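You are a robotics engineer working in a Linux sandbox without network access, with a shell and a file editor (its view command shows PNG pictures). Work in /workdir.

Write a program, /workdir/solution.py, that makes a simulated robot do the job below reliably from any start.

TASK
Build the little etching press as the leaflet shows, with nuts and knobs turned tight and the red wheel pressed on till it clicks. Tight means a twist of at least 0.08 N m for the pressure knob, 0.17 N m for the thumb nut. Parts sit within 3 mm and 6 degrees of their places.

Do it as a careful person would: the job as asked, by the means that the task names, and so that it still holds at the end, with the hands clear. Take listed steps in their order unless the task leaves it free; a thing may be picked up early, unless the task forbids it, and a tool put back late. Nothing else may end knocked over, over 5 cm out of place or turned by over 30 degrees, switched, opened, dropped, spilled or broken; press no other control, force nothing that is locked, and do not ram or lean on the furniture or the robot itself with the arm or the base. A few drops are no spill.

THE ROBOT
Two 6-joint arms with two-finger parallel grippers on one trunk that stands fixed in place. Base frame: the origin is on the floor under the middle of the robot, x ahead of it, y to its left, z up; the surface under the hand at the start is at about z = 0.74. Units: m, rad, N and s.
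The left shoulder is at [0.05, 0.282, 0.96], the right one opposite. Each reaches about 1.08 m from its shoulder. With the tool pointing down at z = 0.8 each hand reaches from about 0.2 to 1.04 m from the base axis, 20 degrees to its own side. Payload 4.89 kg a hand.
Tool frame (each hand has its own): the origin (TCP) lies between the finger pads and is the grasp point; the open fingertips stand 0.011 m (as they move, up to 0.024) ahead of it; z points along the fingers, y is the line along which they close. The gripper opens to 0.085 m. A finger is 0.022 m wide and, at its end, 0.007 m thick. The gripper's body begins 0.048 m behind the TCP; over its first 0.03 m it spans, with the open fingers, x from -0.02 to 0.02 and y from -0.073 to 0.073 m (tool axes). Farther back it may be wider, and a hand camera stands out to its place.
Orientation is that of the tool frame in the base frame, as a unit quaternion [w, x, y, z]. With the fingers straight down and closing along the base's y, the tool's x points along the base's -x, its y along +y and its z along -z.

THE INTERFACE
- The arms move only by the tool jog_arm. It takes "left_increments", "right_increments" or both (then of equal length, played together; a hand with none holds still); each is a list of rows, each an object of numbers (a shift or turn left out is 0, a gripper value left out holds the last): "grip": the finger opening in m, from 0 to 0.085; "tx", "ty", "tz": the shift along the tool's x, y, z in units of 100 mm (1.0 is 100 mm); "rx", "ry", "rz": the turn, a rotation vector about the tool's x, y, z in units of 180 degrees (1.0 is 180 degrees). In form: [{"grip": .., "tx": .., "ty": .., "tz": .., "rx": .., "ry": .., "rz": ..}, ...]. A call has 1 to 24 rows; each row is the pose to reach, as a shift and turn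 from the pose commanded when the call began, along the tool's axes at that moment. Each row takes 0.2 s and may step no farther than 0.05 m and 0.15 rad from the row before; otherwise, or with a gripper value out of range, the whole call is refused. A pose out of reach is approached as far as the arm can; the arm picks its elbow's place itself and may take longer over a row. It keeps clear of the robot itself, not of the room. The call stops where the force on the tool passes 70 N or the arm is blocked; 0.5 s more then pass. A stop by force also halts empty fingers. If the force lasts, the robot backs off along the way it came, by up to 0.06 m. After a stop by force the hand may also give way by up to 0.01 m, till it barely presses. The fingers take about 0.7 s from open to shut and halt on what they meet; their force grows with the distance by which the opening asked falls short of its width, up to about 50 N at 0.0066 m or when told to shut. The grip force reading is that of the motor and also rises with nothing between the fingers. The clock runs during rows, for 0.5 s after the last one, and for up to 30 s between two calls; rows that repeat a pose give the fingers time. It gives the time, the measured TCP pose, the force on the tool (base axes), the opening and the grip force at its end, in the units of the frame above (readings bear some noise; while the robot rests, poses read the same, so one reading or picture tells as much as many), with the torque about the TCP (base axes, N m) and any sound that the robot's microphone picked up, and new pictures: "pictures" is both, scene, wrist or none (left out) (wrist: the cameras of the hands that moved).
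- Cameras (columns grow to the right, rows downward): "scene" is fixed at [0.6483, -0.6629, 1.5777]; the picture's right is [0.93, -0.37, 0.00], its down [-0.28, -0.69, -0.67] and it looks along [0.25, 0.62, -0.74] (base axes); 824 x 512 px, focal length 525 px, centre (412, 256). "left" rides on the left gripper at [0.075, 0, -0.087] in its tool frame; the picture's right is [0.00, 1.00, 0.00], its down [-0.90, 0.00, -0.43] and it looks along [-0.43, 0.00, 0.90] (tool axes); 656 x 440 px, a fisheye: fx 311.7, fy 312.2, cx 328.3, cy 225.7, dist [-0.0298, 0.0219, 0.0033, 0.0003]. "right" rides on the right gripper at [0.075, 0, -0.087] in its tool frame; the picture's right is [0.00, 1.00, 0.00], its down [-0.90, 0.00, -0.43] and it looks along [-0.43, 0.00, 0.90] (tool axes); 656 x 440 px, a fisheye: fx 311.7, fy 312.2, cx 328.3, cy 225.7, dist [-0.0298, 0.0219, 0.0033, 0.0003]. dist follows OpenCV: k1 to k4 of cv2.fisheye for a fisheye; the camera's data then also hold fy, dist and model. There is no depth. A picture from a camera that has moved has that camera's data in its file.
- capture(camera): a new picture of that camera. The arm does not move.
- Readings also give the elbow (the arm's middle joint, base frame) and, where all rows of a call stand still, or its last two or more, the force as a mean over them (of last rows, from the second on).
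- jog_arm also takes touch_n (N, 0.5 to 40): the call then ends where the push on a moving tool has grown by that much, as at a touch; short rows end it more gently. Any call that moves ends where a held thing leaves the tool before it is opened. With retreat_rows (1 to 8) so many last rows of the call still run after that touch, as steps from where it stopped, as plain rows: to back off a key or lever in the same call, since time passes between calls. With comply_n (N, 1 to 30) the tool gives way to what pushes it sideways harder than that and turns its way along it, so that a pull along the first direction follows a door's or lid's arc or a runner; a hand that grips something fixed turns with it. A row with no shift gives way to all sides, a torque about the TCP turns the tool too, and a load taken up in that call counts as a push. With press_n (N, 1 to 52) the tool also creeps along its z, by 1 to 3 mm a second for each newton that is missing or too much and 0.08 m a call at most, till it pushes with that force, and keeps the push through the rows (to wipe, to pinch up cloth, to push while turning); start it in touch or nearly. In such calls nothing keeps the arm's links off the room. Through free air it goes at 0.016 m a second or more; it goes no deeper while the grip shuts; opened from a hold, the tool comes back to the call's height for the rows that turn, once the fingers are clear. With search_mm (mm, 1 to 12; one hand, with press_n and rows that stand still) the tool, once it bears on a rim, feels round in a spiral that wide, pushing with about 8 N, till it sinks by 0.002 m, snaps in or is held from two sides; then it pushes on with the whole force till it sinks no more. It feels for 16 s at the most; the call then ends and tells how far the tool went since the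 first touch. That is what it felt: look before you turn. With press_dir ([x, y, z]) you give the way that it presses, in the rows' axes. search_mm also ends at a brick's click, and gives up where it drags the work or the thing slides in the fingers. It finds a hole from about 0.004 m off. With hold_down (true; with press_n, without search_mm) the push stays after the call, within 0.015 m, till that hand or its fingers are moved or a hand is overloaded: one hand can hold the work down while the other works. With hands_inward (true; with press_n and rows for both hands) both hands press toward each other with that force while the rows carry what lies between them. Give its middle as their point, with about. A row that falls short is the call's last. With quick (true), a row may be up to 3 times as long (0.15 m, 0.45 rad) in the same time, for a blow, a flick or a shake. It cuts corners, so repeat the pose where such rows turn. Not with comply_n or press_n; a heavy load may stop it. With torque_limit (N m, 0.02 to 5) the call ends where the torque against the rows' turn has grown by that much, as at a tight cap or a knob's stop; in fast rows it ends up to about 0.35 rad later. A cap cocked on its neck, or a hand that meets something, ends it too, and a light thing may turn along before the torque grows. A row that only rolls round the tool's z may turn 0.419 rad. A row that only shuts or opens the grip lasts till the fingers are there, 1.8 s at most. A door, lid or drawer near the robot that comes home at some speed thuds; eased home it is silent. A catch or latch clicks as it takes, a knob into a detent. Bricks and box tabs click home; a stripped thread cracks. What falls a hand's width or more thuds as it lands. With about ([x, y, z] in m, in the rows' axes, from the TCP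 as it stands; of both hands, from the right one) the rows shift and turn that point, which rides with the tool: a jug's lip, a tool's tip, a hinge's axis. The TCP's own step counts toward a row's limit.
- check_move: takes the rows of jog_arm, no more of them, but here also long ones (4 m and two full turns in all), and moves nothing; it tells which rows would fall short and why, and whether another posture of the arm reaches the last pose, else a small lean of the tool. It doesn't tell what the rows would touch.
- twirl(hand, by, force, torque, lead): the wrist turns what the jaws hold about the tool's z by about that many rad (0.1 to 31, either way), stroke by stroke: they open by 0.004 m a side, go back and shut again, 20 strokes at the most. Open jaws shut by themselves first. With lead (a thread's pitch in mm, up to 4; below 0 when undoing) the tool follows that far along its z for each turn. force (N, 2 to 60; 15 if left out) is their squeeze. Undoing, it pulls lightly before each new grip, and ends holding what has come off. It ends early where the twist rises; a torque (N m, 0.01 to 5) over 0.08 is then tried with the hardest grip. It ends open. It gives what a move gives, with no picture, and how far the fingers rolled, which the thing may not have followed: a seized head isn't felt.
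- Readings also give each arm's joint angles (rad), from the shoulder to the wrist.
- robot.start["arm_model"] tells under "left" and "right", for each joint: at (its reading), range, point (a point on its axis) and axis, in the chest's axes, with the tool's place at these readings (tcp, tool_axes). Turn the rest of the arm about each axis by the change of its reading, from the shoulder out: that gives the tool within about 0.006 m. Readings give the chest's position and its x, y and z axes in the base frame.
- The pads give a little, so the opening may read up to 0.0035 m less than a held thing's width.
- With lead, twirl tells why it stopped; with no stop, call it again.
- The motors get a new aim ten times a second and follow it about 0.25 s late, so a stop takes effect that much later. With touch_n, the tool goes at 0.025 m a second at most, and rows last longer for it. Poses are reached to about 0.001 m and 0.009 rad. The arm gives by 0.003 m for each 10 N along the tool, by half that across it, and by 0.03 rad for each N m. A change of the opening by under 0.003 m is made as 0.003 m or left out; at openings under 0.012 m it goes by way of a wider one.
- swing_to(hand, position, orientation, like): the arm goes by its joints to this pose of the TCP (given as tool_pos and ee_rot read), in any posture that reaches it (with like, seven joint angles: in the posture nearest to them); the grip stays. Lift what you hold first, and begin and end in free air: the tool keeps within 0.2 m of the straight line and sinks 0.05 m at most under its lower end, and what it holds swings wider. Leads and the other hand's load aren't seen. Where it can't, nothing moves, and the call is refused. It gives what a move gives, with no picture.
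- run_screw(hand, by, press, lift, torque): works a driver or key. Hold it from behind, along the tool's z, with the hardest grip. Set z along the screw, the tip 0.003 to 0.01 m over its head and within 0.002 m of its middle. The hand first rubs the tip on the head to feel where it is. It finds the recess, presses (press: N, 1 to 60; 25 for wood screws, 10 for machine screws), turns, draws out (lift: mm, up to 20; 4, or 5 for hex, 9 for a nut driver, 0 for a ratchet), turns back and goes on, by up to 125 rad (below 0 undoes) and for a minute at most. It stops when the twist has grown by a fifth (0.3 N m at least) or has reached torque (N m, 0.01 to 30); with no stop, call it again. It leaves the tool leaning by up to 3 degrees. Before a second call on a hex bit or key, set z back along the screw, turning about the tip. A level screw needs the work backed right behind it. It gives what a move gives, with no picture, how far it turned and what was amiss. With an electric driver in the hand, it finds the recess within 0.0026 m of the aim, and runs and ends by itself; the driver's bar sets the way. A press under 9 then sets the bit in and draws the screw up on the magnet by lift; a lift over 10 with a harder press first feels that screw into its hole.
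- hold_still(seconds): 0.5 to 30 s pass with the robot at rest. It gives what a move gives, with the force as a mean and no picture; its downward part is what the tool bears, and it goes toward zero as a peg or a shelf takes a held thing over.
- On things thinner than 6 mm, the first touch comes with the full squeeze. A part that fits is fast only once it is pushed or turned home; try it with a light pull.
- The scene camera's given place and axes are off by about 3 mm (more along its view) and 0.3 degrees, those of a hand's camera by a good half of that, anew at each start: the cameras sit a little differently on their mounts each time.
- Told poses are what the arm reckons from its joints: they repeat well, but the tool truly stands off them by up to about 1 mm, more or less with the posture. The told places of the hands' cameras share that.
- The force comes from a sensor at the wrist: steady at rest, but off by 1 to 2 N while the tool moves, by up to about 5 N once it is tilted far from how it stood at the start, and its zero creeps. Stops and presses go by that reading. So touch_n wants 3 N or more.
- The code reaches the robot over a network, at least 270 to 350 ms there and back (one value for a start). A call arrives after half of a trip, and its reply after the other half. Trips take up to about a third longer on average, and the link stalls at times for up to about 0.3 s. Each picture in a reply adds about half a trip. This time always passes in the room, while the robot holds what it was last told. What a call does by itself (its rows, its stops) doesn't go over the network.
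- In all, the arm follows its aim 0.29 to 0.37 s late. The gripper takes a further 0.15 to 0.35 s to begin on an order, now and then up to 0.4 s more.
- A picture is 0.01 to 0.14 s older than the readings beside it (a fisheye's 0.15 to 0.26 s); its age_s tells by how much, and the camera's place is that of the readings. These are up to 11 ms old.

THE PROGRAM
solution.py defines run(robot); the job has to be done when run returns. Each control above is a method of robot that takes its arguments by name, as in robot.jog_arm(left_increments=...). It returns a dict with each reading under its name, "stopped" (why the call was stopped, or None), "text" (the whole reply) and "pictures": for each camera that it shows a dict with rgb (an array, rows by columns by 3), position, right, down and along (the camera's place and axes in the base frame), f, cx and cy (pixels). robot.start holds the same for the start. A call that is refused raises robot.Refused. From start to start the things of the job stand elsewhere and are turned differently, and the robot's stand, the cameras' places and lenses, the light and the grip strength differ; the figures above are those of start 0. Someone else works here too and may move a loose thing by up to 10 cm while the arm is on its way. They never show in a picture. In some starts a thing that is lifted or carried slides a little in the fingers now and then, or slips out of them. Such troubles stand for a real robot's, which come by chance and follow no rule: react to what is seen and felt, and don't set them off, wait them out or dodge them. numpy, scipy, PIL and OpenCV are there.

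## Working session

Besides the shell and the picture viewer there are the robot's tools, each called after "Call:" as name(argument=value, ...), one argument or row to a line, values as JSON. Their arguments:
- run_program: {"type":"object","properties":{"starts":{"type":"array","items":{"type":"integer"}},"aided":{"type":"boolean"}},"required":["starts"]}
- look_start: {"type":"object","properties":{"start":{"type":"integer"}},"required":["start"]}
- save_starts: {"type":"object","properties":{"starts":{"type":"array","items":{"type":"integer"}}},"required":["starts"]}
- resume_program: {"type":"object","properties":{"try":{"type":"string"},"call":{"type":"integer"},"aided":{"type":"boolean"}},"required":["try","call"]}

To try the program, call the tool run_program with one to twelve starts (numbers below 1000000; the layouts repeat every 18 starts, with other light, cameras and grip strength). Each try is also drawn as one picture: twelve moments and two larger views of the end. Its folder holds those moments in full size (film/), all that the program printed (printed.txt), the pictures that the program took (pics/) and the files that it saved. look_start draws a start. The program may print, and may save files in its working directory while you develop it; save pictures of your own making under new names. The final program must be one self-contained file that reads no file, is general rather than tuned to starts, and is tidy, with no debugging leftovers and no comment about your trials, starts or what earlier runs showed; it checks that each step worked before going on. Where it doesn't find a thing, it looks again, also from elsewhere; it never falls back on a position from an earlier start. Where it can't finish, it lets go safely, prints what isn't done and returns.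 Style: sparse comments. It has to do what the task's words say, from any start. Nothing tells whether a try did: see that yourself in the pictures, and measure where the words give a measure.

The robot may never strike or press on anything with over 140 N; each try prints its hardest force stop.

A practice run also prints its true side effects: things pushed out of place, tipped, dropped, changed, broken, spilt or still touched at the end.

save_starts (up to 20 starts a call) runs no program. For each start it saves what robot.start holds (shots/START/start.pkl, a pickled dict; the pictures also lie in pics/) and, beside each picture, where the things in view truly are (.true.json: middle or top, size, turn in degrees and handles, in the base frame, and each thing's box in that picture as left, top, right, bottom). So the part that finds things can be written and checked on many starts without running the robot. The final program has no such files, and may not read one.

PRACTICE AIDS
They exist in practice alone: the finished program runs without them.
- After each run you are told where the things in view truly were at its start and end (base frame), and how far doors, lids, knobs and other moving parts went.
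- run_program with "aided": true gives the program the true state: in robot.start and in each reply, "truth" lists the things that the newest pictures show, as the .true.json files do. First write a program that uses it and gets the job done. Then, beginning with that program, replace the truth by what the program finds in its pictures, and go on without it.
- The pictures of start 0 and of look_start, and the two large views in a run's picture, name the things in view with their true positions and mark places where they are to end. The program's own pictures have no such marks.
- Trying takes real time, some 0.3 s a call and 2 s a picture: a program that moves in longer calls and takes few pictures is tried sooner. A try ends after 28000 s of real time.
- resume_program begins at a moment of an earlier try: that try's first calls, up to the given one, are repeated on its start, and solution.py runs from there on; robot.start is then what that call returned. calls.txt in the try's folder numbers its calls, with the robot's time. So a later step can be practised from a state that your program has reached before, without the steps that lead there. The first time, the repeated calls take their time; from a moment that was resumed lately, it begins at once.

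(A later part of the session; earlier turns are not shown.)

```bash
cd /workdir; cat src/a_geom.py src/b_view.py
```

```text
"""Builds the little etching press with two arms, guided by the hand cameras."""
import functools
import itertools

import cv2
import numpy as np
from scipy.spatial.transform import Rotation

MM = 0.001
X, Y, Z = np.eye(3)


# ---------------------------------------------------------------- geometry

def unit(v):
    v = np.asarray(v, float)
    return v / (np.linalg.norm(v, axis=-1, keepdims=True) + 1e-12)


def spin(vector):
    return cv2.Rodrigues(np.asarray(vector, float))[0]


def turn(axis, degrees):
    return spin(unit(axis) * np.radians(degrees))


def rotvec(R):
    return Rotation.from_matrix(R).as_rotvec()


def pose(p=(0, 0, 0), R=np.eye(3)):
    T = np.eye(4)
    T[:3, :3], T[:3, 3] = R, p
    return T


def inverse(T):
    return pose(-T[:3, :3].T @ T[:3, 3], T[:3, :3].T)


def apply(T, points):
    return np.asarray(points) @ T[:3, :3].T + T[:3, 3]


def shifted(T, by):
    return pose(T[:3, 3] + by, T[:3, :3])


def turned(T, R, about=None):
    about = T[:3, 3] if about is None else about
    return pose(about + R @ (T[:3, 3] - about), R @ T[:3, :3])


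def angle(a, b):
    return np.degrees(np.arccos(np.clip(unit(a) @ unit(b), -1, 1)))


def align(a, b):
    """The smallest rotation that takes direction a to b."""
    axis = np.cross(a, b)
    return turn(axis if np.linalg.norm(axis) > 1e-9 else np.cross(a, [0.6, 0.48, 0.64]), angle(a, b))


def gap(A, B):
    return np.linalg.norm(A[:3, 3] - B[:3, 3]), np.linalg.norm(rotvec(A[:3, :3].T @ B[:3, :3]))


def between(A, B, share):
    R = A[:3, :3] @ spin(rotvec(A[:3, :3].T @ B[:3, :3]) * share)
    return pose(A[:3, 3] + (B[:3, 3] - A[:3, 3]) * share, R)


def span(limits):
    return (-limits, limits) if np.isscalar(limits) else limits


def box(x, y, z, look):
    """A box between limits in mm; one number stands for plus and minus."""
    ends = np.array([span(x), span(y), span(z)], float) * MM
    return False, np.eye(3), ends.mean(1), (ends[:, 1] - ends[:, 0]) / 2, look


def rod(axis, limits, radius, look, at=(0, 0, 0)):
    """A cylinder along an axis, in mm."""
    low, high = span(limits)
    centre = (np.array(at, float) + axis * (low + high) / 2) * MM
    return True, align(Z, axis), centre, np.array([radius, radius, (high - low) / 2]) * MM, look


class Shape:
    """A set of boxes and cylinders."""

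    def __init__(self, solids):
        self.solids = list(solids)
        self.round, self.R, self.c, self.half, self.look = (np.array(a) for a in zip(*self.solids))

    def at(self, T):
        return Shape(zip(self.round, T[:3, :3] @ self.R, apply(T, self.c), self.half, self.look))

    def __add__(self, other):
        return Shape(self.solids + other.solids)

    def near(self, point, reach):
        keep = np.linalg.norm(self.c - point, axis=1) - np.linalg.norm(self.half, axis=1) < reach
        keep[0] = True
        return Shape(itertools.compress(self.solids, keep))

    def distance(self, points):
        """Signed distance of each point to the nearest solid."""
        q = (points[None] - self.c[:, None]) @ self.R
        d = np.abs(q) - self.half[:, None]
        d[self.round, :, 0] = np.hypot(q[self.round, :, 0], q[self.round, :, 1]) - self.half[self.round, :1]
        d[self.round, :, 1] = -1
        return (np.linalg.norm(np.maximum(d, 0), axis=2) + np.minimum(d.max(2), 0)).min(0)

    def cast(self, eye, rays):
        """Distance, solid and surface normal where each ray first hits."""
        o, d, h = (eye - self.c)[:, None] @ self.R, rays[None] @ self.R + 1e-12, self.half[:, None]
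        middle, spread = -o / d, h / np.abs(d)
        r = self.round
        a = d[r, :, 0] ** 2 + d[r, :, 1] ** 2
        b = (o[r, :, 0] * d[r, :, 0] + o[r, :, 1] * d[r, :, 1]) / a
        square = b * b - (o[r, :, 0] ** 2 + o[r, :, 1] ** 2 - h[r, :, 0] ** 2) / a
        middle[r, :, :2] = -b[..., None]
        spread[r, :, :2] = (np.sign(square) * np.sqrt(np.abs(square)))[..., None]
        enter = middle - spread
        t = enter.max(2)
        t[(t > (middle + spread).min(2)) | (t < 0)] = 9.0
        solid, ray = t.argmin(0), np.arange(len(rays))
        t, face, local = t[solid, ray], enter[solid, ray].argmax(1), d[solid, ray]
        normal = -np.eye(3)[face] * np.sign(local)
        wall = r[solid] & (face < 2)
        normal[wall] = unit((o[solid, 0] + local * t[:, None])[wall] * [1, 1, 0])
        return t, solid, (self.R[solid] @ normal[..., None])[..., 0]

    def edges(self, eye, step):
        """Points and tangents along all edges and outlines, hidden ones included."""
        points, tangents = [], []
        for is_round, R, c, h, _ in self.solids:
            h, lines = h + 0.02 * MM, []
            if is_round:
                a = np.linspace(0, 2 * np.pi, max(12, int(2 * np.pi * h[0] / step)), endpoint=False)
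                ring = np.stack([np.cos(a), np.sin(a), 0 * a], 1)
                e = (eye - c) @ R
                for end in (-1, 1) if h[2] > 0.5 * MM else (np.sign(e[2]),):
                    points.append((ring * h[0] + Z * h[2] * end) @ R.T + c)
                    tangents.append(ring[:, [1, 0, 2]] * [-1, 1, 0] @ R.T)
                if np.hypot(*e[:2]) > h[0]:
                    for a in np.arctan2(e[1], e[0]) + np.arccos(h[0] / np.hypot(*e[:2])) * np.array([-1, 1]):
                        lines.append((np.array([np.cos(a), np.sin(a), 0]) * h[0], 2))
            else:
                lines = [(np.roll([0, a, b], k) * h, k) for k in range(3) for a in (-1, 1) for b in (-1, 1)]
            for start, k in lines:
                count = int(2 * h[k] / step + 0.3)
                if count:
                    along = ((np.arange(count) + 0.5) / count * 2 - 1) * h[k]
                    points.append(R @ start + c + along[:, None] * R[:, k])
                    tangents.append(np.tile(R[:, k], (count, 1)))
        return np.vstack(points), np.vstack(tangents)

    def outline(self, view, others, step):
        """The edges that show in a picture, as points and tangents."""
        eye = view.eye
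        points, tangents = self.edges(eye, step)
        keep = view.inside(view.project(points)) & (np.abs((unit(points - eye) * tangents).sum(1)) < 0.97)
        points, tangents = points[keep], tangents[keep]
        if not len(points):
            return points, tangents
        depth = np.linalg.norm(points - eye, axis=1)
        aside = unit(np.cross(points - eye, tangents)) * 0.25 * MM
        (t0, _, _), (t1, s1, n1), (t2, s2, n2) = (self.cast(eye, unit(points + aside * k - eye)) for k in (0, 1, -1))
        keep = (t0 > depth - 0.4 * MM) & (np.minimum(t1, t2) < 8)
        keep &= (np.abs(t1 - t2) > 4 * MM) | ((n1 * n2).sum(1) < 0.7) | (self.look[s1] != self.look[s2])
        for cover, wide in ((others, 0), (view.hand, 5), (view.hand, -5)):
            if cover and keep.any():
                keep[keep] = cover.cast(eye, unit(points + aside * wide - eye)[keep])[0] > depth[keep] - 1.5 * MM
        return points[keep], tangents[keep]

    def skin(self, step):
        """Points all over the surface."""
        points = []
        for is_round, R, c, h, _ in self.solids:
            axes = [np.linspace(-1, 1, int(np.ceil(2 * s / step)) + 1) for s in h]
            p = np.stack(np.meshgrid(*axes), -1).reshape(-1, 3)
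            p = p[np.abs(p).max(1) > 0.999]
            if is_round:
                p[:, :2] = unit(p[:, :2]) * np.abs(p[:, :2]).max(1, keepdims=True)
            points.append(p * h @ R.T + c)
        return np.vstack(points)


class Wire:
    """Straight edges that are always in sight."""

    def __init__(self, ends):
        self.ends = np.asarray(ends, float)

    def at(self, T):
        return Wire(apply(T, self.ends))

    def outline(self, view, others, step):
        lines = [np.linspace(a, b, int(np.linalg.norm(b - a) / step) + 2) for a, b in self.ends]
        return np.vstack(lines), np.vstack([np.tile(unit(p[-1] - p[0]), (len(p), 1)) for p in lines])


# ---------------------------------------------------------------- cameras

class View:
    """A picture with its camera's pose and lens."""

    def __init__(self, picture):
        u, _, vt = np.linalg.svd(np.array([picture["right"], picture["down"], picture["along"]], float).T)
        self.T = pose(picture["position"], u @ vt)
        self.focal = np.array([picture["f"], picture.get("fy", picture["f"])], float)
        self.centre = np.array([picture["cx"], picture["cy"]], float)
        self.lens = np.array(picture["dist"], float) if picture.get("model") == "fisheye" else None
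        self.rgb = picture["rgb"].astype(np.float32)
        self.soft = cv2.GaussianBlur(self.rgb, (0, 0), 0.7)
        self.hand = None

    def moved(self, T):
        other = object.__new__(View)
        other.__dict__.update(self.__dict__)
        other.T = T @ self.T
        other.hand = self.hand and self.hand.at(T)
        return other

    @property
    def eye(self):
        return self.T[:3, 3]

    def bend(self, theta):
        t, k = theta * theta, self.lens
        return 1 + t * (k[0] + t * (k[1] + t * (k[2] + t * k[3])))

    def project(self, points):
        q = (points - self.eye) @ self.T[:3, :3]
        if self.lens is None:
            return q[..., :2] / np.maximum(q[..., 2:], 1e-6) * self.focal + self.centre
        r = np.hypot(q[..., :1], q[..., 1:2]) + 1e-12
        theta = np.arctan2(r, q[..., 2:])
        return q[..., :2] / r * theta * self.bend(theta) * self.focal + self.centre

    def inside(self, uv, margin=4):
        rows, columns = self.rgb.shape[:2]
        ok = (uv > margin).all(-1) & (uv < [columns - 1 - margin, rows - 1 - margin]).all(-1)
        return ok if self.lens is None else ok & (np.linalg.norm((uv - self.centre) / self.focal, axis=-1) < 1.0)

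    def colours(self, uv):
        flat = uv.reshape(-1, 2).astype(np.float32)
        padded = np.resize(flat, (len(flat) // 512 + 1, 512, 2))
        found = cv2.remap(self.soft, padded, None, cv2.INTER_LINEAR, borderMode=cv2.BORDER_REPLICATE)
        return found.reshape(-1, 3)[:len(flat)].reshape(uv.shape[:-1] + (3,))

    def rays(self, uv):
        q = (uv - self.centre) / self.focal
        theta = r = np.linalg.norm(q, axis=-1, keepdims=True) + 1e-12
        for _ in range(6):
            theta = np.arctan(r) if self.lens is None else r / self.bend(theta)
        return np.concatenate([q / r * np.sin(theta), np.cos(theta)], -1) @ self.T[:3, :3].T

    def open_sight(self):
        """Which pixels show something other than the hand, at a quarter of the picture's size."""
        rows, columns = self.rgb.shape[:2]
        uv = np.stack(np.meshgrid(np.arange(1.5, columns, 4), np.arange(1.5, rows, 4)), -1)
        clear = self.inside(uv)
        if self.hand:
            clear[clear] = self.hand.cast(self.eye, self.rays(uv[clear]))[0] > 8
        return cv2.erode(clear.astype(np.uint8), np.ones((3, 3), np.uint8)) > 0

    def shows(self, uv):
        cell = np.clip(uv / 4, 0, np.array(self.open_sight.shape[::-1]) - 1).astype(int)
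        return self.inside(uv) & self.open_sight[cell[..., 1], cell[..., 0]]

    def across(self, points, tangents, reach):
        """Edge strength every half pixel across each edge, and the pixels that a shift of its point makes."""
        uv = self.project(points)
        along = unit(self.project(points + tangents * 1e-5) - uv)
        normal = along[:, ::-1] * [1, -1]
        line = uv[:, None] + normal[:, None] * np.arange(-reach - 1, reach + 1.1, 0.5)[:, None]
        left, mid, right = (self.colours(line + along[:, None] * k) for k in (-1.5, 0, 1.5))
        mean = (left + mid + right) / 3
        change = np.linalg.norm(mean[:, 3:-1] - mean[:, 1:-3], axis=2)
        sideways = np.linalg.norm(right - left, axis=2)[:, 2:-2] / 3
        slope = np.stack([((self.project(points + axis * 1e-5) - uv) * normal).sum(1) for axis in np.eye(3)], 1)
        return change, sideways, slope / 1e-5


def edge_peaks(change, sideways, count=3):
    """Place in pixels and weight of the clearest edges on each profile."""
    before, mid, after = change[:, :-2], change[:, 1:-1], change[:, 2:]
    clear = np.maximum(mid - 1.5 * sideways[:, 1:-1] - 1, 0) * ((mid > before) & (mid >= after))
    place = np.arange(mid.shape[1]) - (mid.shape[1] - 1) / 2
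    place = (place + (before - after) / (2 * np.minimum(before + after - 2 * mid, -1e-6))) / 2
    best = np.argsort(-clear, axis=1)[:, :count]
    clear = np.take_along_axis(clear, best, 1)
    return np.clip(np.take_along_axis(place, best, 1), -99, 99), clear / (clear + 6)


def twist(shift=(), about=(), mm=1.0, degrees=1.0):
    """Rows of the ways a thing may be off: along and about the given axes, each by its usual amount."""
    rows = [np.r_[a * MM * mm, 0, 0, 0] for a in shift] + [np.r_[0, 0, 0, a * np.radians(degrees)] for a in about]
    return np.array(rows)


def nudge(T, motion):
    return pose(T[:3, 3] + motion[:3], spin(motion[3:]) @ T[:3, :3])


def measure(views, shape, T, others, reach, step):
    """For all edge points: profiles, and pixels per unit of motion of the shape."""
    placed, found = shape.at(T), []
    for view in views:
        points, tangents = placed.outline(view, others, step)
        if len(points):
            change, sideways, slope = view.across(points, tangents, reach)
            found.append((change, sideways, np.hstack([slope, np.cross(points - T[:3, 3], slope)])))
    return [np.vstack(a) for a in zip(*found)]


def fit(views, shape, T, freedom, others=None, reaches=(8, 3), step=2.5 * MM):
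    """Moves the shape within its freedom till its edges lie on the pictures'. Gives the pose and their support."""
    total, support = np.zeros(len(freedom)), 0.0
    draws = np.random.default_rng(0).normal(size=(1500, len(freedom)))
    for reach in reaches:
        found = measure(views, shape, T, others, reach, step)
        if not found or len(found[0]) < 12:
            return T, 0.0
        change, sideways, J = found[0], found[1], found[2] @ freedom.T
        place, weight = edge_peaks(change, sideways)
        x = np.zeros(len(freedom))
        if reach > 4:
            grid = np.arange(-reach - 1, reach + 1.1, 0.5)
            field = (weight[..., None] * np.exp(-(grid - place[..., None]) ** 2 / 3)).max(1)
            scale = np.minimum(1, 0.4 * reach / (np.sqrt((J ** 2).mean(0)) + 1e-9))
            for shrink in (1, 0.35):
                tries = np.vstack([x, x + draws * scale * shrink])
                index = np.clip(np.rint((tries @ J.T + reach + 1) * 2).astype(int), 0, len(grid) - 1)
                x = tries[(field[np.arange(len(J)), index].sum(1) - ((tries + total) ** 2).sum(1)).argmax()]
        for sigma in (1.6, 1.3, 1.0, 0.8, 0.7, 0.7, 0.6, 0.6):
            share = weight * np.exp(-(place - (J @ x)[:, None]) ** 2 / (2 * sigma ** 2))
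            trust = share / (share.sum(1, keepdims=True) + 0.15) * weight / 2
            x = np.linalg.solve((J.T * trust.sum(1)) @ J + np.eye(len(x)), J.T @ (trust * place).sum(1) - total)
        support = float((weight * np.exp(-(place - (J @ x)[:, None]) ** 2 / 2)).max(1).mean())
        total += x
        T = nudge(T, x @ freedom)
    return T, support
```

```bash
cd /workdir; cat src/c_parts.py
```

```text
# ---------------------------------------------------------------- the hand

HALF_OUTLINE = np.array([
    [(-11, 42.7, -21), (-11, 42.7, 6)], [(-7, 42.6, 10.8), (7, 42.6, 10.8)], [(10, 44.3, 8.9), (10, 48.3, 9)],
    [(11, 49, 7), (11, 49.1, 2)], [(11, 44.5, -26.5), (11, 49, -26.6)], [(11, 8.2, -49.1), (11, 14.7, -49.1)],
    [(11, 1.3, -50.8), (11, 6.4, -49.5)], [(19.5, 29.4, -49.5), (19.5, 20.9, -59.4)]]) * MM
OPEN_HAND = Wire(np.vstack([HALF_OUTLINE, HALF_OUTLINE * [1, -1, 1]]))


def mount_error(views):
    """Where the open fingers seem to stand, in views that are given in the tool's frame."""
    freedom = twist((X, Y, Z), (X, Y, Z), 1.5, 0.17)
    starts = [pose(np.array(p) * MM) for p in itertools.product((-2, 2), repeat=3)]
    found = [fit(views[:2], OPEN_HAND, T, freedom, reaches=(12, 6, 3), step=1.5 * MM) for T in starts]
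    best = max(found, key=lambda f: f[1])[0]
    return fit(views, OPEN_HAND, pose(best[:3, 3]), freedom, reaches=(3, 3, 2), step=0.5 * MM)


def tip_of(width):
    """How far the fingertips stand ahead of the TCP at this opening."""
    return (np.sqrt(57.5 ** 2 - (width / MM / 2 - 5.7) ** 2) - 33) * MM


def link(a, b, half_x, thickness):
    a, b = np.r_[0, a] * MM, np.r_[0, b] * MM
    half = np.array([half_x * MM, thickness / 2 * MM, np.linalg.norm(b - a) / 2])
    return False, align(Z, unit(b - a)), (a + b) / 2, half, "hand"


@functools.lru_cache(maxsize=None)
def hand_model(width_mm):
    """The hand at this opening, with points on the fingertips and on the rest."""
    h, t = width_mm / 2, tip_of(width_mm * MM) / MM
    tips, rest = [], [box(20, 42, (-90, -48), "hand"), rod(Z, (-245, -92), 39, "hand"),
                      box((-55, -30), 20, (-120, -80), "hand"), box((64, 100), 16, (-113, -80), "hand"),
                      box((36, 72), 9, (-122, -97), "hand")]
    for s in (-1, 1):
        elbow = (s * (63 + h * 0.12), -62 - h * 0.5)
        tips += [box(11, sorted((s * h, s * (h + 7.5))), (t - 37.5, t), "hand"),
                 box(11, sorted((s * h, s * (h + 13))), (t - 38, t - 6), "hand")]
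        rest += [link((s * (h + 4), t - 45), (s * (h + 31), t - 47), 13.5, 14),
                 link((s * (h + 27), t - 45), elbow, 13.5, 12), link(elbow, (s * 35, -80), 10, 16),
                 link((s * (h + 9), t - 50), (s * 13, -77), 19.5, 12)]
    return Shape(tips + rest), Shape(tips).skin(5.5 * MM), Shape(rest).skin(16 * MM)


def hand_at(width):
    return hand_model(int(round(width / MM)))


# ---------------------------------------------------------------- the kit
# All in the axes of the finished press: x along the rollers, away from the wheel; y along the bed; z up.

PAIRS = list(itertools.product((-1, 1), repeat=2))
STUD_TOP = 146 * MM
BOARD_TOP, TABLE_TOP = -12 * MM, -21 * MM

BASE = Shape([box(57, 100, (-10, 0), "blue")]
             + [box(29.3, sorted((k * 78, k * 92)), (0, 50), "blue") for k in (-1, 1)]
             + [box(sorted((j * 29.3, j * 35.7)), sorted((k * 78, k * 92)), (0, 55.5), "blue") for j, k in PAIRS]
             + [rod(Z, (0, 146), 2.8, "steel", (j * 45, k * 40, 0)) for j, k in PAIRS])
HOLDER = Shape([box((-170, -140), (-370, -270), (-12, 8), "rack")]
               + [rod(Z, (7.5, 8.1), 4.8, "dark", (-155, y, 0)) for y in (-350, -290)])
BOARD = Shape([box((-205, 145), 400, (-21, -12), "wood")])
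RACKS = Shape([box((45, 95), (y - 18, y + 18), (-12, -7), "rack") for y in (-171, -241)]
              + [box((105 + k * 10.7 - 3, 105 + k * 10.7 + 3), (y - 40, y + 40), (-12, -2), "rack")
                 for y in (200, 335) for k in (-1, 1)]
              + [box((81 + k * 11 - 3, 81 + k * 11 + 3), (-355, -307), (-12, 0), "rack") for k in (-1, 1)]
              + [box((x - 20, x + 20), (270 + k * y - 6, 270 + k * y + 6), (-12, -4), "rack")
                 for x, y in ((-152, 50), (-67, 50), (22, 70)) for k in (-1, 1)])
TABLE = Shape([box((-265, 500), 900, (-50, -21), "table")])
KEEP_OUT = Shape([(False, turn(Y, 25), np.array([0.262, -0.25, 0.105]), np.array([0.05, 0.3, 0.2]), "air"),
                  box(250, (450, 900), (-19, 60), "air")])
FIXTURE = TABLE + BOARD + HOLDER + RACKS + BASE


def patch(x, y, z):
    """Points, in mm, where the finger pads may bear."""
    axes = [np.linspace(*span(s), int(np.ptp(span(s)) / 1.5) + 1) for s in (x, y, z)]
    return np.stack(np.meshgrid(*axes), -1).reshape(-1, 3)


class Hold:
    """A way to close the fingers on a part: along which axis, how wide, and around which points."""

    def __init__(self, axis, width, anchors, bearing, depths, asides=(0,), cost=0.0):
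        self.axis, self.width, self.cost = axis, width * MM, cost
        self.anchors, self.bearing = np.array(anchors, float) * MM, bearing * MM
        self.offsets = [(d * MM, u * MM) for d in depths for u in asides]


class Kind:
    def __init__(self, name, solids, middle, holds, axis=None, flips=True):
        self.name, self.shape, self.holds, self.axis = name, Shape(solids), holds, axis
        self.middle = np.array(middle, float) * MM
        self.skin = self.shape.skin(4 * MM)
        spins = [turn(axis, a) for a in range(0, 360, 15)] if axis is not None else [np.eye(3)]
        self.alike = np.array([pose(R=F @ S) for F in ([np.eye(3), turn(Z, 180)] if flips else [np.eye(3)])
                               for S in spins])


def slab(name, length, width, height, look, places):
    hold = Hold(X, width, [(0, k * y, height) for y in places for k in (-1, 1)], patch(0, length / 2, (0, height)),
                (1, 2.2, 3.6) if height < 6 else (5, 7, 10))
    return Kind(name, [box(width / 2, length / 2, (0, height), look)], (0, 0, height / 2), [hold])


ROLLER = [rod(X, 33, 16, "steel"), rod(X, 37, 9, "steel"), rod(X, 54, 6.5, "steel")]
ROLLER_HOLD = Hold(Y, 32, [(x, 0, 0) for x in (-8, 0, 8)], patch(33, 0, 1.5), (5, 8))
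FRAME_LEGS = np.vstack([patch(0, (-52, -8), (60, 119)), patch(0, (8, 52), (60, 119))])
CORNERS = (-6, 0, 6)

FRAME = Kind("side frame",
             [box(7, 7.4, (0, 26), "blue")] + [box(7, sorted((k * 7.4, k * 52)), (0, 119), "blue") for k in (-1, 1)]
             + [rod(Z, (118.5, 119.1), 3.3, "dark", (0, k * 40, 0)) for k in (-1, 1)],
             (0, 0, 57), [Hold(X, 14, [(0, y, 119) for y in (-22, -10, 0, 10, 22)], FRAME_LEGS, (22, 30))])
DRIVE_ROLLER = Kind("drive roller", ROLLER + [rod(X, (-72, -54), 4.8, "brass")], (0, 0, 0), [ROLLER_HOLD], X, False)
TOP_ROLLER = Kind("top roller", ROLLER, (0, 0, 0), [ROLLER_HOLD], X)
BED = slab("press bed", 210, 56, 8, "brown", (62, 63.5, 65, 105))
GREY_FELT = slab("grey felt", 160, 52, 5, "grey", (70, 73, 76))
CREAM_FELT = slab("cream felt", 160, 52, 5, "cream", (70, 73, 76))
BLOCK = Kind("bearing block",
             [box(7.8, 6.8, (0, 22), "brass"), rod(Z, (21.5, 22.1), 4, "slate")]
             + [box(sorted((k * 7.8, k * 10.5)), 13, (4, 22), "brass") for k in (-1, 1)], (0, 0, 12),
             [Hold(X, 21, [(0, 0, 13)], patch(0, 13, (4, 22)), (-3, -1, 1, 4, 7), CORNERS),
              Hold(Y, 26, [(0, 0, 13)], np.vstack([patch((k * 9, k * 9), 0, (4, 22)) for k in (-1, 1)]),
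                   (1, 4, 7), (0,), 1.0)])
BAR = Kind("bridge bar",
           [box(9, 52, (0, 12), "steel"), rod(Z, (11.5, 12.05), 8, "brass"), rod(Z, (11.5, 12.1), 4, "dark")]
           + [rod(Z, (11.5, 12.1), 3.7, "dark", (0, k * 40, 0)) for k in (-1, 1)], (0, 0, 6),
           [Hold(X, 18, [(0, y, 6) for y in (-20, 0, 20)], patch(0, 52, (0, 12)), (-1, 1.5, 4), CORNERS)])
NUT = Kind("thumb nut", [rod(Z, (0, 13), 12.4, "brass"), rod(Z, (12.5, 13.1), 2.9, "dark")], (0, 0, 6.5),
           [Hold(X, 24.4, [(0, 0, 6.5)], patch(0, 1.5, (0, 13)), (0, 2, 3.5, 4.7, 7), CORNERS)], Z, False)
KNOB = Kind("pressure knob",
            [rod(Z, (32, 46), 13.3, "black"), rod(Z, (18, 32), 6, "steel"), rod(Z, (0, 18), 3.7, "steel")], (0, 0, 30),
            [Hold(X, 26.6, [(0, 0, 39)], patch(0, 1.5, (32, 46)), (2, 4, 6, 9), CORNERS)], Z, False)
WHEEL = Kind("red wheel", [rod(X, 7, 26.9, "red"), rod(X, (-8.5, 0), 9, "brass")], (0, 0, 0),
             [Hold(Y, 54, [(0, 0, 0)], patch(7, 0, 1.5), (5, 8, 11), CORNERS)], X, False)
```

```bash
cd /workdir; cat src/d_arm.py src/e_plan.py
```

```text
# ---------------------------------------------------------------- the arms

class Trouble(Exception):
    """A step did not work out."""


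UPPER_ARM, FOREARM, SIDEWAYS, WRIST, HAND_LENGTH = 0.425, 0.392, 0.134, 0.1, 0.242
JOINTS = [0, 1, 3, 4, 5, 6]
WIDE_OPEN = 0.085


def dot(a, b):
    return (a * b).sum(-1)


class Arm:
    def __init__(self, robot, name):
        self.robot, self.name, self.side = robot, name, 1 if name == "right" else -1
        model = robot.start["arm_model"][name]
        self.root = np.array(model["point"][0]) + robot.start["chest position"]
        self.limits = np.array(model["range"])[JOINTS] + [0.1, -0.1]
        self.limits[2, 0], self.limits[4] = 0.3, (0.5, np.pi - 0.5)
        self.read(robot.start)
        self.told_mount = self.mount = inverse(self.T) @ View(robot.start["pictures"][name]).T
        self.aim, self.opening, self.part = self.T, WIDE_OPEN, None

    def read(self, reply):
        self.reply = reply
        value = lambda key: np.array(reply[f"{self.name}_{key}"], float)
        self.T = pose(value("tool_pos"), Rotation.from_quat(np.roll(value("ee_rot"), -1)).as_matrix())
        self.force, self.torque = value("wrist_force"), value("wrist_torque")
        self.width, self.q = float(value("width")), value("joint angles")[JOINTS]
        return reply

    def joints_for(self, T):
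        """Joint angles with the elbow up for one or many poses; NaN where out of reach."""
        x, z = T[..., :3, 0], T[..., :3, 2]
        w = T[..., :3, 3] - HAND_LENGTH * z - self.root
        with np.errstate(invalid="ignore"):
            heading = np.arctan2(w[..., 1], w[..., 0]) - self.side * np.arcsin(SIDEWAYS / np.hypot(w[..., 0], w[..., 1]))
            u = np.stack([np.cos(heading), np.sin(heading), 0 * heading], -1)
            v = np.cross(Z, u)
            n = unit(np.cross(z, v))
            out, up = dot(w - WRIST * n, u), (w - WRIST * n)[..., 2]
            elbow = np.arccos((out ** 2 + up ** 2 - UPPER_ARM ** 2 - FOREARM ** 2) / (2 * UPPER_ARM * FOREARM))
            lift = np.arctan2(out, up) - np.arctan2(FOREARM * np.sin(elbow), UPPER_ARM + FOREARM * np.cos(elbow))
            q = np.stack([self.side * heading, lift, elbow, lift + elbow + np.arctan2(n[..., 2], dot(n, u)),
                          np.arccos(self.side * dot(z, v)),
                          self.side * np.arctan2(dot(np.cross(x, n), z), -dot(x, n))], -1)
            q[~((q > self.limits[:, 0]) & (q < self.limits[:, 1])).all(-1)] = np.nan
        return q

    def links_at(self, q):
        """The tool's pose at these joint angles, and points along the forearm and wrist."""
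        u = turn(Z, np.degrees(self.side * q[0])) @ X
        v, fore, dip = np.cross(Z, u), q[1] + q[2], q[1] + q[2] - q[3]
        elbow = self.root + UPPER_ARM * (np.sin(q[1]) * u + np.cos(q[1]) * Z)
        end = elbow + FOREARM * (np.sin(fore) * u + np.cos(fore) * Z)
        n = np.cos(dip) * u - np.sin(dip) * Z
        z = self.side * v * np.cos(q[4]) + np.cross(v, n) * np.sin(q[4])
        x = spin(z * self.side * q[5]) @ -n
        bend = end + self.side * SIDEWAYS * v
        T = pose(bend + WRIST * n + HAND_LENGTH * z, np.array([x, np.cross(z, x), z]).T)
        return T, np.array([(elbow + end) / 2, end, (end + bend) / 2, bend, bend + WRIST * n])

    def reaches(self, T):
        return not np.isnan(self.joints_for(T)[0])

    def drawn_in(self, T):
        """The nearest pose toward the shoulder that the arm reaches."""
        inward = unit((self.root - T[:3, 3]) * [1, 1, 0])
        return next((P for P in (shifted(T, inward * d) for d in np.arange(0, 0.2, 0.005)) if self.reaches(P)), None)

    def row(self, T):
        step = inverse(self.aim) @ T
        values = np.r_[step[:3, 3] * 10, rotvec(step[:3, :3]) / np.pi]
        return dict(zip(("tx", "ty", "tz", "rx", "ry", "rz"), map(float, values)))

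    def follow(self, path, opening=None, look=False, **options):
        """Plays poses as rows. Gives the reason if the robot stopped early."""
        while path:
            now, path = path[:24], path[24:]
            rows = [self.row(T) for T in now]
            if opening is not None:
                self.opening = rows[0]["grip"] = float(np.clip(opening, 0, WIDE_OPEN))
            if look and not path:
                options["pictures"] = "wrist"
            self.read(self.robot.jog_arm(**{f"{self.name}_increments": rows}, **options))
            far, wide = gap(now[-1], self.T)
            if self.reply["stopped"] or "press_n" in options or far > 6 * MM or wide > 0.04:
                self.aim = self.T
            else:
                self.aim = now[-1] if options.keys() - {"pictures"} else between(now[-1], self.T, 0.25)
            if self.reply["stopped"]:
                return self.reply["stopped"]
        return None

    def line(self, T, step=0.04, start=None):
        start = self.aim if start is None else start
        far, wide = gap(start, T)
        count = int(max(far / step, wide / 0.13)) + 1
        return [between(start, T, (k + 1) / count) for k in range(count)]

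    def move(self, T, step=0.04, **options):
        return self.follow(self.line(T, step), **options)

    def grip(self, opening, **options):
        return self.follow([self.aim], opening, **options)

    def press(self, way, force, rows=2, **options):
        """Creeps along a direction till the hand pushes with this force."""
        direction = [float(v) for v in unit(way) @ self.aim[:3, :3]]
        return self.follow([self.aim] * rows, press_n=force, press_dir=direction, **options)

    def view(self):
        """The newest picture of this hand's camera, taken now if the last reply has none."""
        picture = self.reply.get("pictures", {}).get(self.name)
        view = View(picture or self.read(self.robot.capture(camera=self.name))["pictures"][self.name])
        view.tool = view.T @ inverse(self.told_mount)
        view.T = view.tool @ self.mount
        view.hand = hand_at(self.width)[0].at(view.tool)
        return view

    def calibrate(self, views):
        """Corrects the camera's mount by where the open fingers show in these views, and the views with it."""
        error, support = mount_error([view.moved(inverse(view.tool)) for view in views])
        if support > 0.5:
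            self.mount = inverse(error) @ self.mount
        for view in views:
            view.T = view.tool @ self.mount
        return views


# ---------------------------------------------------------------- planning

DOWN = np.diag([-1.0, 1.0, -1.0])
LEANS = sorted({s * a for a in (0, 8, 15, 22, 30, 38, 45, 52, 60, 75, 90, 105, 120, 135, 150, 165, 180)
                for s in (-1, 1)} - {-180})
HOVER = 0.04


class Part:
    def __init__(self, kind, T):
        self.kind, self.T, self.built, self.grip = kind, T, False, None

    @property
    def middle(self):
        return apply(self.T, self.kind.middle)

    @property
    def shape(self):
        return self.kind.shape.at(self.T)


class Room:
    """Everything that a hand has to keep clear of."""

    def __init__(self, shape):
        self.shape = shape
        small = Shape(s for s in shape.solids if s[4] not in ("air", "table", "wood") and s[3].min() > 0.6 * MM)
        self.points = small.edges(np.array([0.0, 0.0, 1.0]), 6 * MM)[0]

    def clearance(self, T, opening, load=None):
        """Free space around the hand at this pose, and around the points that it carries."""
        hand, tips, rest = hand_at(opening)
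        centre = apply(T, [0, 0, -0.05])
        close = self.points[np.linalg.norm(self.points - centre, axis=1) < 0.16]
        free = min(0.05, self.shape.near(T[:3, 3], 0.11).distance(apply(T, tips)).min(),
                   self.shape.near(centre, 0.17).distance(apply(T, rest)).min() - 1.5 * MM)
        if len(close):
            free = min(free, hand.distance(apply(inverse(T), close)).min())
        if load is not None:
            free = min(free, self.shape.near(T[:3, 3], 0.25).distance(apply(T, load)).min())
        return free

    def along(self, path, opening, load, needs):
        """Whether each pose of a path has the free space it needs."""
        spare, last = -1.0, path[0]
        for T, need in zip(path, needs):
            far, wide = gap(last, T)
            spare, last = spare - far - 0.17 * wide, T
            if spare < need:
                spare = self.clearance(T, opening, load)
                if spare < need:
                    return False
        return True


def joint_path(arm, start, goal, step):
    qa, qb = arm.joints_for(start), arm.joints_for(goal)
    qa = arm.q if np.isnan(qa[0]) else qa
    coarse = [arm.links_at(qa + (qb - qa) * s)[0] for s in np.linspace(0, 1, 9)]
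    size = np.array([gap(a, b) for a, b in zip(coarse, coarse[1:])]).max(0) * 8
    count = int(max(size[0] / step, size[1] / (step * 3.2))) + 1
    return [arm.links_at(qa + (qb - qa) * k / count)[0] for k in range(1, count)] + [goal]


EXITS = [0 * Z] + [Z * rise for rise in (0.03, 0.07, 0.12, 0.17, 0.23, 0.29)] + [
    way * rise for way in (Z - 0.5 * X, Z - 1.5 * X, Z - 0.5 * Y, Z + 0.5 * Y) for rise in (0.04, 0.1, 0.2)]


def route(arm, room, goal, opening, step):
    """Poses that lead clear of everything to the goal: out, across and in."""
    load = None if arm.part is None else apply(inverse(arm.part.grip), arm.part.kind.shape.skin(9 * MM))
    ends = [(T[:3, 3], room.clearance(T, opening, load) - MM) for T in (arm.aim, goal)]

    def free(path, slope):
        needs = [min(0.012, *(c + slope * np.linalg.norm(T[:3, 3] - p) for p, c in ends)) for T in path]
        return room.along(path, opening, load, needs)

    @functools.lru_cache(maxsize=None)
    def outside(end, k, slope):
        foot = (arm.aim, goal)[end]
        top = arm.drawn_in(shifted(foot, EXITS[k])) if k else foot
        return top if top is not None and (not k or free(arm.line(top, 0.01, foot), slope)) else None

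    pairs = sorted(itertools.product(range(len(EXITS)), repeat=2), key=lambda ks: sum(np.abs(EXITS[k]).sum() for k in ks))
    for slope, (j, k) in itertools.product((0.2, 0.02), pairs):
        first, last = outside(0, j, slope), outside(1, k, slope)
        if first is not None and last is not None and free(joint_path(arm, first, last, 0.012), slope):
            out = arm.line(first, step) + [first] if j else []
            into = [last] + arm.line(goal, step, last) if k else []
            return out + joint_path(arm, first, last, step) + into
    raise Trouble("no free way for the arm")


@functools.lru_cache(maxsize=None)
def grips_of(kind):
    """Poses of the hand in the part's frame, their widths, and how poorly they hold."""
    found = []
    for hold in kind.holds:
        tip = tip_of(hold.width)
        rest = hand_at(hold.width)[2]
        for anchor, lean, (depth, aside) in itertools.product(hold.anchors, LEANS, hold.offsets):
            z = turn(hold.axis, lean) @ -Z
            x = np.cross(hold.axis, z)
            G = pose(anchor - z * (tip - depth) - x * aside, np.array([x, hold.axis, z]).T)
            on = apply(inverse(G), hold.bearing)[:, ::2]
            on = on[(np.abs(on[:, 0]) < 11 * MM) & (on[:, 1] < tip) & (on[:, 1] > tip - 37 * MM)]
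            if len(on) < 6:
                continue
            spread = np.linalg.norm(on.std(0)) / MM
            lever = np.linalg.norm(on.mean(0) - apply(inverse(G), kind.middle)[::2]) / MM
            off_pad = np.abs(on[:, 0].mean()) / MM
            cost = hold.cost + (5 + lever / 8) / spread + off_pad / 12 + 8 / len(on)
            if spread > 1.5 and kind.shape.distance(apply(G, rest)).min() > 3 * MM:
                found += [(G, hold.width, cost), (G @ pose(R=turn(Z, 180)), hold.width, cost)]
    return tuple(np.array(a) for a in zip(*found))


def strain(arm, hands, *ways):
    """How awkward these poses of the hand are, there and shifted along each way; infinite if out of reach."""
    lean = np.degrees(np.arccos(np.clip(-hands[..., 2, 2], -1, 1)))
    cost = np.where(lean < 77, (lean / 45) ** 2 + 6 * hands[..., 2, 1] ** 2, np.inf)
    for way in (0 * Z,) + ways:
        moved = hands.copy()
        moved[..., :3, 3] += way
        q = arm.joints_for(moved)
        cost = cost + 4 * np.maximum(0.6 - q[..., 2], 0) + 0.04 * q[..., 5] ** 2 + np.maximum(np.abs(q[..., 5]) - 2.5, 0)
    return np.where(np.isnan(cost), np.inf, cost)


class Stop:
    """Where a part is taken or left: its possible poses there, and the straight way in from free space."""

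    def __init__(self, poses, way, spare):
        self.poses, self.way, self.spare = np.array(poses), way, spare

    def costs(self, arm, room, grips, widths):
        hands = self.poses[None] @ grips[:, None]
        cost = strain(arm, hands, self.way)
        ok = np.nonzero(np.isfinite(cost))
        if len(ok[0]):
            w = widths[ok[0]][:, None]
            corners = np.array([(x * 11 * MM, y, 1) for x, y in PAIRS]) * np.stack(
                [np.ones_like(w), w / 2 + 5 * MM, tip_of(w)], -1)
            points = corners @ hands[ok][:, :3, :3].swapaxes(1, 2) + hands[ok][:, None, :3, 3]
            near = room.shape.near(points.mean((0, 1)), np.ptp(points, axis=(0, 1)).max())
            free = np.concatenate([near.distance(p) for p in np.array_split(points.reshape(-1, 3), len(w) // 900 + 1)])
            cost[ok] += np.where(free.reshape(-1, 4).min(1) > 1.0 * MM, 0, np.inf)
        return hands, cost

    def opening(self, room, hand, width):
        """The widest opening with which the hand gets in and out here, or None."""
        path = [shifted(hand, self.way * s) for s in np.linspace(0, 1, int(np.linalg.norm(self.way) / 0.008) + 2)]
        needs = [1.0 * MM] * len(path)
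        if room.along(path, width, None, needs):
            return next((width + s for s in self.spare if room.along(path, width + s, None, needs)), None)
        return None


class Plan:
    def __init__(self, cost, arm, grip, width, ends):
        self.cost, self.arm, self.grip, self.width = cost, arm, grip, width
        self.poses, self.openings = [e[0] for e in ends], [e[1] for e in ends]


def plan_grip(arms, room, kind, stops, bias=None, patience=900):
    """The best arm and grip that suit all the stops, or None."""
    grips, widths, base = grips_of(kind)
    base = base if bias is None else base + bias(grips)
    tables = [[stop.costs(arm, room, grips, widths) for stop in stops] for arm in arms]
    totals = np.array([base + sum(cost.min(1) for _, cost in table) for table in tables])
    checked = {}
    for _ in range(patience):
        a, g = np.unravel_index(totals.argmin(), totals.shape)
        if not np.isfinite(totals[a, g]):
            break
        ends = []
        for s, (stop, (hands, cost)) in enumerate(zip(stops, tables[a])):
            k = cost[g].argmin()
            key = (s, np.round(hands[g, k], 5).tobytes())
            if key not in checked:
                checked[key] = stop.opening(room, hands[g, k], widths[g])
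            if checked[key] is None:
                cost[g, k] = np.inf
                totals[a, g] = base[g] + sum(c[g].min() for _, c in tables[a])
                break
            ends.append((stop.poses[k], checked[key]))
        else:
            return Plan(totals[a, g], arms[a], grips[g], widths[g], ends)
    return None
```

```bash
cd /workdir; cat src/f_find.py src/g_bench.py src/h_build.py src/i_screw.py
```

```text
# ---------------------------------------------------------------- finding things

PLATE_HEIGHT = 0.761


def blueness(rgb):
    return (rgb[..., 2] - rgb[..., 0]) / (rgb[..., 2] + rgb[..., 0] + 20)


def spot_press(views):
    """The pose of the blue base plate, from where all the views see blue at its height; None if they don't."""
    cell = 3 * MM
    ground = np.stack(np.meshgrid(np.arange(0.5, 1.15, cell), np.arange(-0.5, 0.5, cell), [PLATE_HEIGHT],
                                  indexing="ij"), -1)[:, :, 0]
    seen, blue = 0, 0
    for view in views:
        uv = view.project(ground)
        shown = view.shows(uv)
        seen, blue = seen + shown, blue + (shown & (blueness(view.colours(uv)) > 0.08))
    mask = cv2.morphologyEx(((seen > 1) & (blue == seen)).astype(np.uint8), cv2.MORPH_CLOSE, np.ones((4, 4), np.uint8))
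    mask = cv2.morphologyEx(mask, cv2.MORPH_OPEN, np.ones((7, 7), np.uint8))
    count, labels, stats, _ = cv2.connectedComponentsWithStats(mask)
    if count < 2 or stats[1:, 4].max() * cell ** 2 < 0.008:
        return None
    points = ground[labels == 1 + stats[1:, 4].argmax()]
    yaw = min(range(-45, 46), key=lambda a: np.ptp(points @ turn(Z, a), axis=0)[:2].prod())
    local = points @ turn(Z, yaw)
    T = pose(turn(Z, yaw) @ (local.min(0) + local.max(0)) / 2, turn(Z, yaw))
    starts = [shifted(T, np.array([x, y, 0]) * MM) for x in (-16, -8, 0, 8) for y in (-10, 0, 10)]
    freedom = twist((X, Y), (Z,), 6, 2)
    return max((fit(views, BASE, S, freedom, reaches=(8, 6, 3), step=8 * MM) for S in starts), key=lambda f: f[1])[0]


# ---------------------------------------------------------------- the bench

class Bench:
    """The arms, the press and the parts, as far as they are known."""

    def __init__(self, robot):
        self.robot, self.P, self.parts = robot, None, []
        self.arms = [Arm(robot, name) for name in ("left", "right")]

    def things(self, *without):
        return sum((p.shape for p in self.parts if p not in without and p.T is not None), FIXTURE.at(self.P))

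    def room(self, *without):
        if self.P is None:
            return Room(Shape([box((560, 1500), 900, (700, 915), "rack")]))
        return Room(self.things(*without) + KEEP_OUT.at(self.P))

    def travel(self, arm, goal, opening=None, look=False):
        """Takes the hand to a pose through free air."""
        opening = arm.opening if opening is None else opening
        width = opening if arm.part is None else arm.width
        path = route(arm, self.room(arm.part), goal, width, 0.04 if arm.part is None else 0.03)
        stopped = arm.follow(path + [goal] * (2 if look else 0), None if arm.part else opening, look)
        if stopped:
            raise Trouble(f"the {arm.name} arm was stopped on its way: {stopped}")
        return arm.view() if look else None

    def park(self, arm):
        rest = pose((0.42, -0.56 * arm.side, 1.02), DOWN)
        if gap(arm.T, rest)[0] > 0.02:
            self.travel(arm, rest)

    def go(self, arm, goal, opening=None, look=False):
        self.park(self.arms[self.arms[0] is arm])
        return self.travel(arm, goal, opening, look)

    def survey(self):
        """Pictures of the whole work area from above."""
        views = []
        for arm, columns in zip(self.arms, ((0.38, 0.22, 0.06), (-0.42, -0.26, -0.10))):
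            spots = [(0.71, y) for y in columns] + [(0.82, y + 0.03 * arm.side) for y in columns[::-1]]
            shots = [self.go(arm, arm.drawn_in(pose((x, y, 0.965), DOWN)), WIDE_OPEN, True) for x, y in spots]
            views += arm.calibrate(shots)
        return views


# ---------------------------------------------------------------- building

class Step:
    """A part's seat in the press, and how far ahead of it the straight way in begins (mm)."""

    def __init__(self, kind, seat, way, end=0, pitch=0):
        self.kind, self.seat, self.way = kind, pose(np.array(seat) * MM), np.array(way) * MM
        self.end, self.pitch = end * MM, pitch * MM


STEPS = ([Step(FRAME, (x, 0, 0), Z * 153) for x in (45, -45)]
         + [Step(DRIVE_ROLLER, (0, 0, 34), Z * 99), Step(BED, (0, 0, 50), Z * 75),
            Step(GREY_FELT, (0, 0, 58), Z * 67), Step(CREAM_FELT, (0, 0, 63), Z * 62),
            Step(TOP_ROLLER, (0, 0, 84), Z * 49)]
         + [Step(BLOCK, (x, 0, 90.3), Z * 35) for x in (45, -45)]
         + [Step(BAR, (x, 0, 119), Z * 33) for x in (45, -45)]
         + [Step(NUT, (j * 45, k * 40, 136.8), Z * 16, 131, 1) for j, k in PAIRS[::-1]]
         + [Step(KNOB, (x, 0, 121.2), Z * 17, 114, 1.25) for x in (45, -45)]
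         + [Step(WHEEL, (-61, 0, 34), -X * 28)])


class Builder:
    def __init__(self, bench):
        self.bench = bench

    def plan(self, part, step):
        kind, P = part.kind, self.bench.P
        stops = [Stop(part.T @ kind.alike, Z * HOVER, (0.016, 0.008)),
                 Stop(P @ step.seat @ kind.alike, P[:3, :3] @ step.way, (0.007, 0.004))]
        return plan_grip(self.bench.arms, self.bench.room(part), kind, stops)

    def pick(self, part, plan):
        bench, arm = self.bench, plan.arm
        part.T = plan.poses[0]
        view = bench.go(arm, shifted(part.T @ plan.grip, Z * HOVER), plan.openings[0], look=True)
        T, support = fit([view], part.kind.shape, part.T, twist((X, Y), (Z,), 2, 2), bench.things(part))
        note("hover", part.kind.name, support, (T[:3, 3] - part.T[:3, 3]) / MM, view=view, shapes=[part.kind.shape.at(T)], others=bench.things(part))
        part.T = T
        hand = T @ plan.grip
        stopped = arm.follow(arm.line(shifted(hand, Z * 0.02)) + [hand], touch_n=8)
        note("down", stopped, (arm.T[:3, 3] - hand[:3, 3]) / MM, np.degrees(gap(arm.T, hand)[1]))
        arm.grip(0)
        note("closed", arm.width / MM, plan.width / MM, arm.force)
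        arm.part, part.grip = part, inverse(T) @ arm.T
        arm.move(shifted(arm.aim, Z * HOVER), 0.015)

    def held(self, arm, view, others):
        """Measures how the part sits in the fingers."""
        part, axes = arm.part, view.tool[:3, :3].T
        freedom = np.vstack([twist(axes[::2], axes[1:2], 1.5, 2), twist(axes[1:2], axes[::2], 0.5, 0.3)])
        guess = view.tool @ inverse(part.grip)
        centre = pose(view.tool[:3, 3] + axes[2] * 0.01)
        T, support = fit([view], part.kind.shape.at(inverse(centre) @ guess), centre, freedom, others, (8, 4, 3), 1.5 * MM)
        part.T = T @ inverse(centre) @ guess
        part.grip = inverse(part.T) @ view.tool
        note("held", support, (part.T[:3, 3] - guess[:3, 3]) / MM, np.degrees(rotvec(part.T[:3, :3] @ guess[:3, :3].T)))
        return support

    def aim(self, arm, seat, way):
        """Brings the held part in line with its seat, by sight of both. Gives the seat as this hand sees it."""
        bench, part = self.bench, arm.part
        view = bench.go(arm, shifted(seat @ part.grip, way), look=True)
        self.held(arm, view, bench.things(part))
        press = sum((p.shape for p in bench.parts if p.built), BASE.at(bench.P))
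        centre = pose(seat[:3, 3] + way)
        freedom = np.vstack([twist((X, Y, Z), (Z,), 0.7, 0.15), twist((), (X, Y), 0, 0.1)])
        T, support = fit([view], press.at(inverse(centre)), centre, freedom, part.shape, (5, 3))
        shift = T @ inverse(centre)
        note("press", support, (T[:3, 3] - centre[:3, 3]) / MM, np.degrees(rotvec(T[:3, :3])), view=view,
             shapes=[part.shape, press.at(shift)])
        seat = shift @ seat
        arm.move(shifted(seat @ part.grip, way))
        return seat

    def lower(self, arm, seat, way):
        """Brings the held part home along its way, feeling round where it catches."""
        hand, out = seat @ arm.part.grip, unit(way)
        left = np.linalg.norm(way)
        for _ in range(8):
            ahead = (arm.aim[:3, 3] - hand[:3, 3]) @ out
            stopped = arm.move(shifted(arm.aim, -out * (ahead + 0.004)), 0.01, touch_n=12)
            before, left = left, (arm.T[:3, 3] - hand[:3, 3]) @ out
            note("lowered", bool(stopped), (arm.T[:3, 3] - hand[:3, 3]) / MM, arm.force, arm.torque)
            if left < 3 * MM:
                return
            if before - left < 1.5 * MM:
                arm.press(-out, 10, search_mm=3)
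                note("searched", (arm.T[:3, 3] - hand[:3, 3]) / MM, arm.force, arm.reply["text"].splitlines()[-1])
        raise Trouble("it does not go in")

    def release(self, arm, opening, way):
        part, arm.part = arm.part, None
        part.T = arm.T @ inverse(part.grip)
        arm.grip(opening)
        arm.follow(arm.line(shifted(arm.aim, way), 0.02))


# ---------------------------------------------------------------- turning nuts and knobs

class Stroke:
    """A grip on a nut or knob, and the angles between which the hand can turn with it."""

    def __init__(self, arm, grip, width, first, last):
        self.arm, self.grip, self.width, self.first, self.last = arm, grip, width, first, last

    def hand(self, seat, degrees):
        return seat @ pose(R=turn(Z, degrees)) @ self.grip

    def path(self, seat, start, end, step, lead=0.0):
        return [self.hand(shifted(seat, Z * lead * (a - start) / 360), a)
                for a in np.linspace(start, end, int(abs(end - start) / step) + 2)[1:]]


def plan_stroke(arms, room, kind, seat):
    """The arm and grip with the best sweep about a seat, or None."""
    grips, widths, costs = grips_of(kind)
    angles = np.arange(-360, 361, 10)
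    spins = np.array([seat @ pose(R=turn(Z, a)) for a in angles])

    def longest(ok):
        runs = [list(run) for good, run in itertools.groupby(range(len(ok)), lambda k: ok[k]) if good]
        run = max(runs, key=len, default=[0])
        extra = max(0, len(run) - 19) // 2
        return run[extra:extra + 19]

    def worth(option):
        return option[0] + 40 / len(longest(option[3]))

    options = []
    for arm, g in itertools.product(arms, np.nonzero(grips[:, 2, 2] < -0.75)[0]):
        ease = strain(arm, spins @ grips[g], Z * 0.02)
        roll = np.abs(arm.joints_for(spins @ grips[g])[:, 5])
        off_axis = np.linalg.norm(grips[g][:2, 3]) / 0.01
        options.append([costs[g] + off_axis + 0.3 * ease.min(), arm, g, np.isfinite(ease) & (roll < 2.7), False])
    for _ in range(60):
        best = min(options, key=worth)
        _, arm, g, ok, checked = best
        run = longest(ok)
        if len(run) < 5:
            break
        if checked:
            return Stroke(arm, grips[g], widths[g], angles[run[-1]], angles[run[0]])
        for k in np.nonzero(ok[:36])[0]:
            if min(room.clearance(spins[k] @ grips[g], widths[g] + more) for more in (0, 0.009)) < 1.3 * MM:
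                ok[k::36] = False
        best[4] = True
    return None


def twist_on(arm, seat):
    """How hard the thread resists the hand, about its own axis."""
    return (arm.torque + np.cross(arm.T[:3, 3] - seat[:3, 3], arm.force))[2]


def screw_down(bench, part, step):
    """Turns a nut or knob that stands on its thread till it is tight."""
    kind = part.kind
    end = pose(part.T[:3, 3], bench.P[:3, :3])
    end[2, 3] = bench.P[2, 3] + step.end
    stroke = plan_stroke(bench.arms, bench.room(part), kind, end)
    arm, loose = stroke.arm, stroke.width + 0.009
    seat = pose(part.T[:3, 3], bench.P[:3, :3])
    view = bench.go(arm, shifted(stroke.hand(seat, stroke.first), Z * 0.03), loose, look=True)
    T, support = fit([view], kind.shape, seat, twist((X, Y, Z), (), 1.0), bench.things(part), (8, 4, 3), 1.2 * MM)
    note("standing", support, (T[:3, 3] - seat[:3, 3]) / MM, view=view, shapes=[kind.shape.at(T)], others=bench.things(part))
    seat = T
    arm.move(stroke.hand(seat, stroke.first), 0.015, touch_n=8)
    at, total = stroke.first, 0
    for _ in range(40):
        back = stroke.path(seat, at, stroke.first, 20)
        arm.follow([arm.aim] + back + back[-1:] * 2, loose, quick=True)
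        arm.grip(stroke.width - 0.0055)
        zero = twist_on(arm, seat)
        stopped = arm.follow(stroke.path(seat, stroke.first, stroke.last, 8, step.pitch), torque_limit=0.1)
        at = stroke.first + np.degrees(rotvec(arm.T[:3, :3] @ stroke.hand(seat, (stroke.first + stroke.last) / 2)[:3, :3].T))[2] - (stroke.first - stroke.last) / 2
        total += stroke.first - at
        seat = shifted(seat, -Z * step.pitch * (stroke.first - at) / 360)
        note("stroke", total, (seat[2, 3] - bench.P[2, 3]) / MM, arm.width / MM, arm.force, twist_on(arm, seat) - zero, stopped)
        if stopped:
            break
    part.T = seat
    return stroke, at
```

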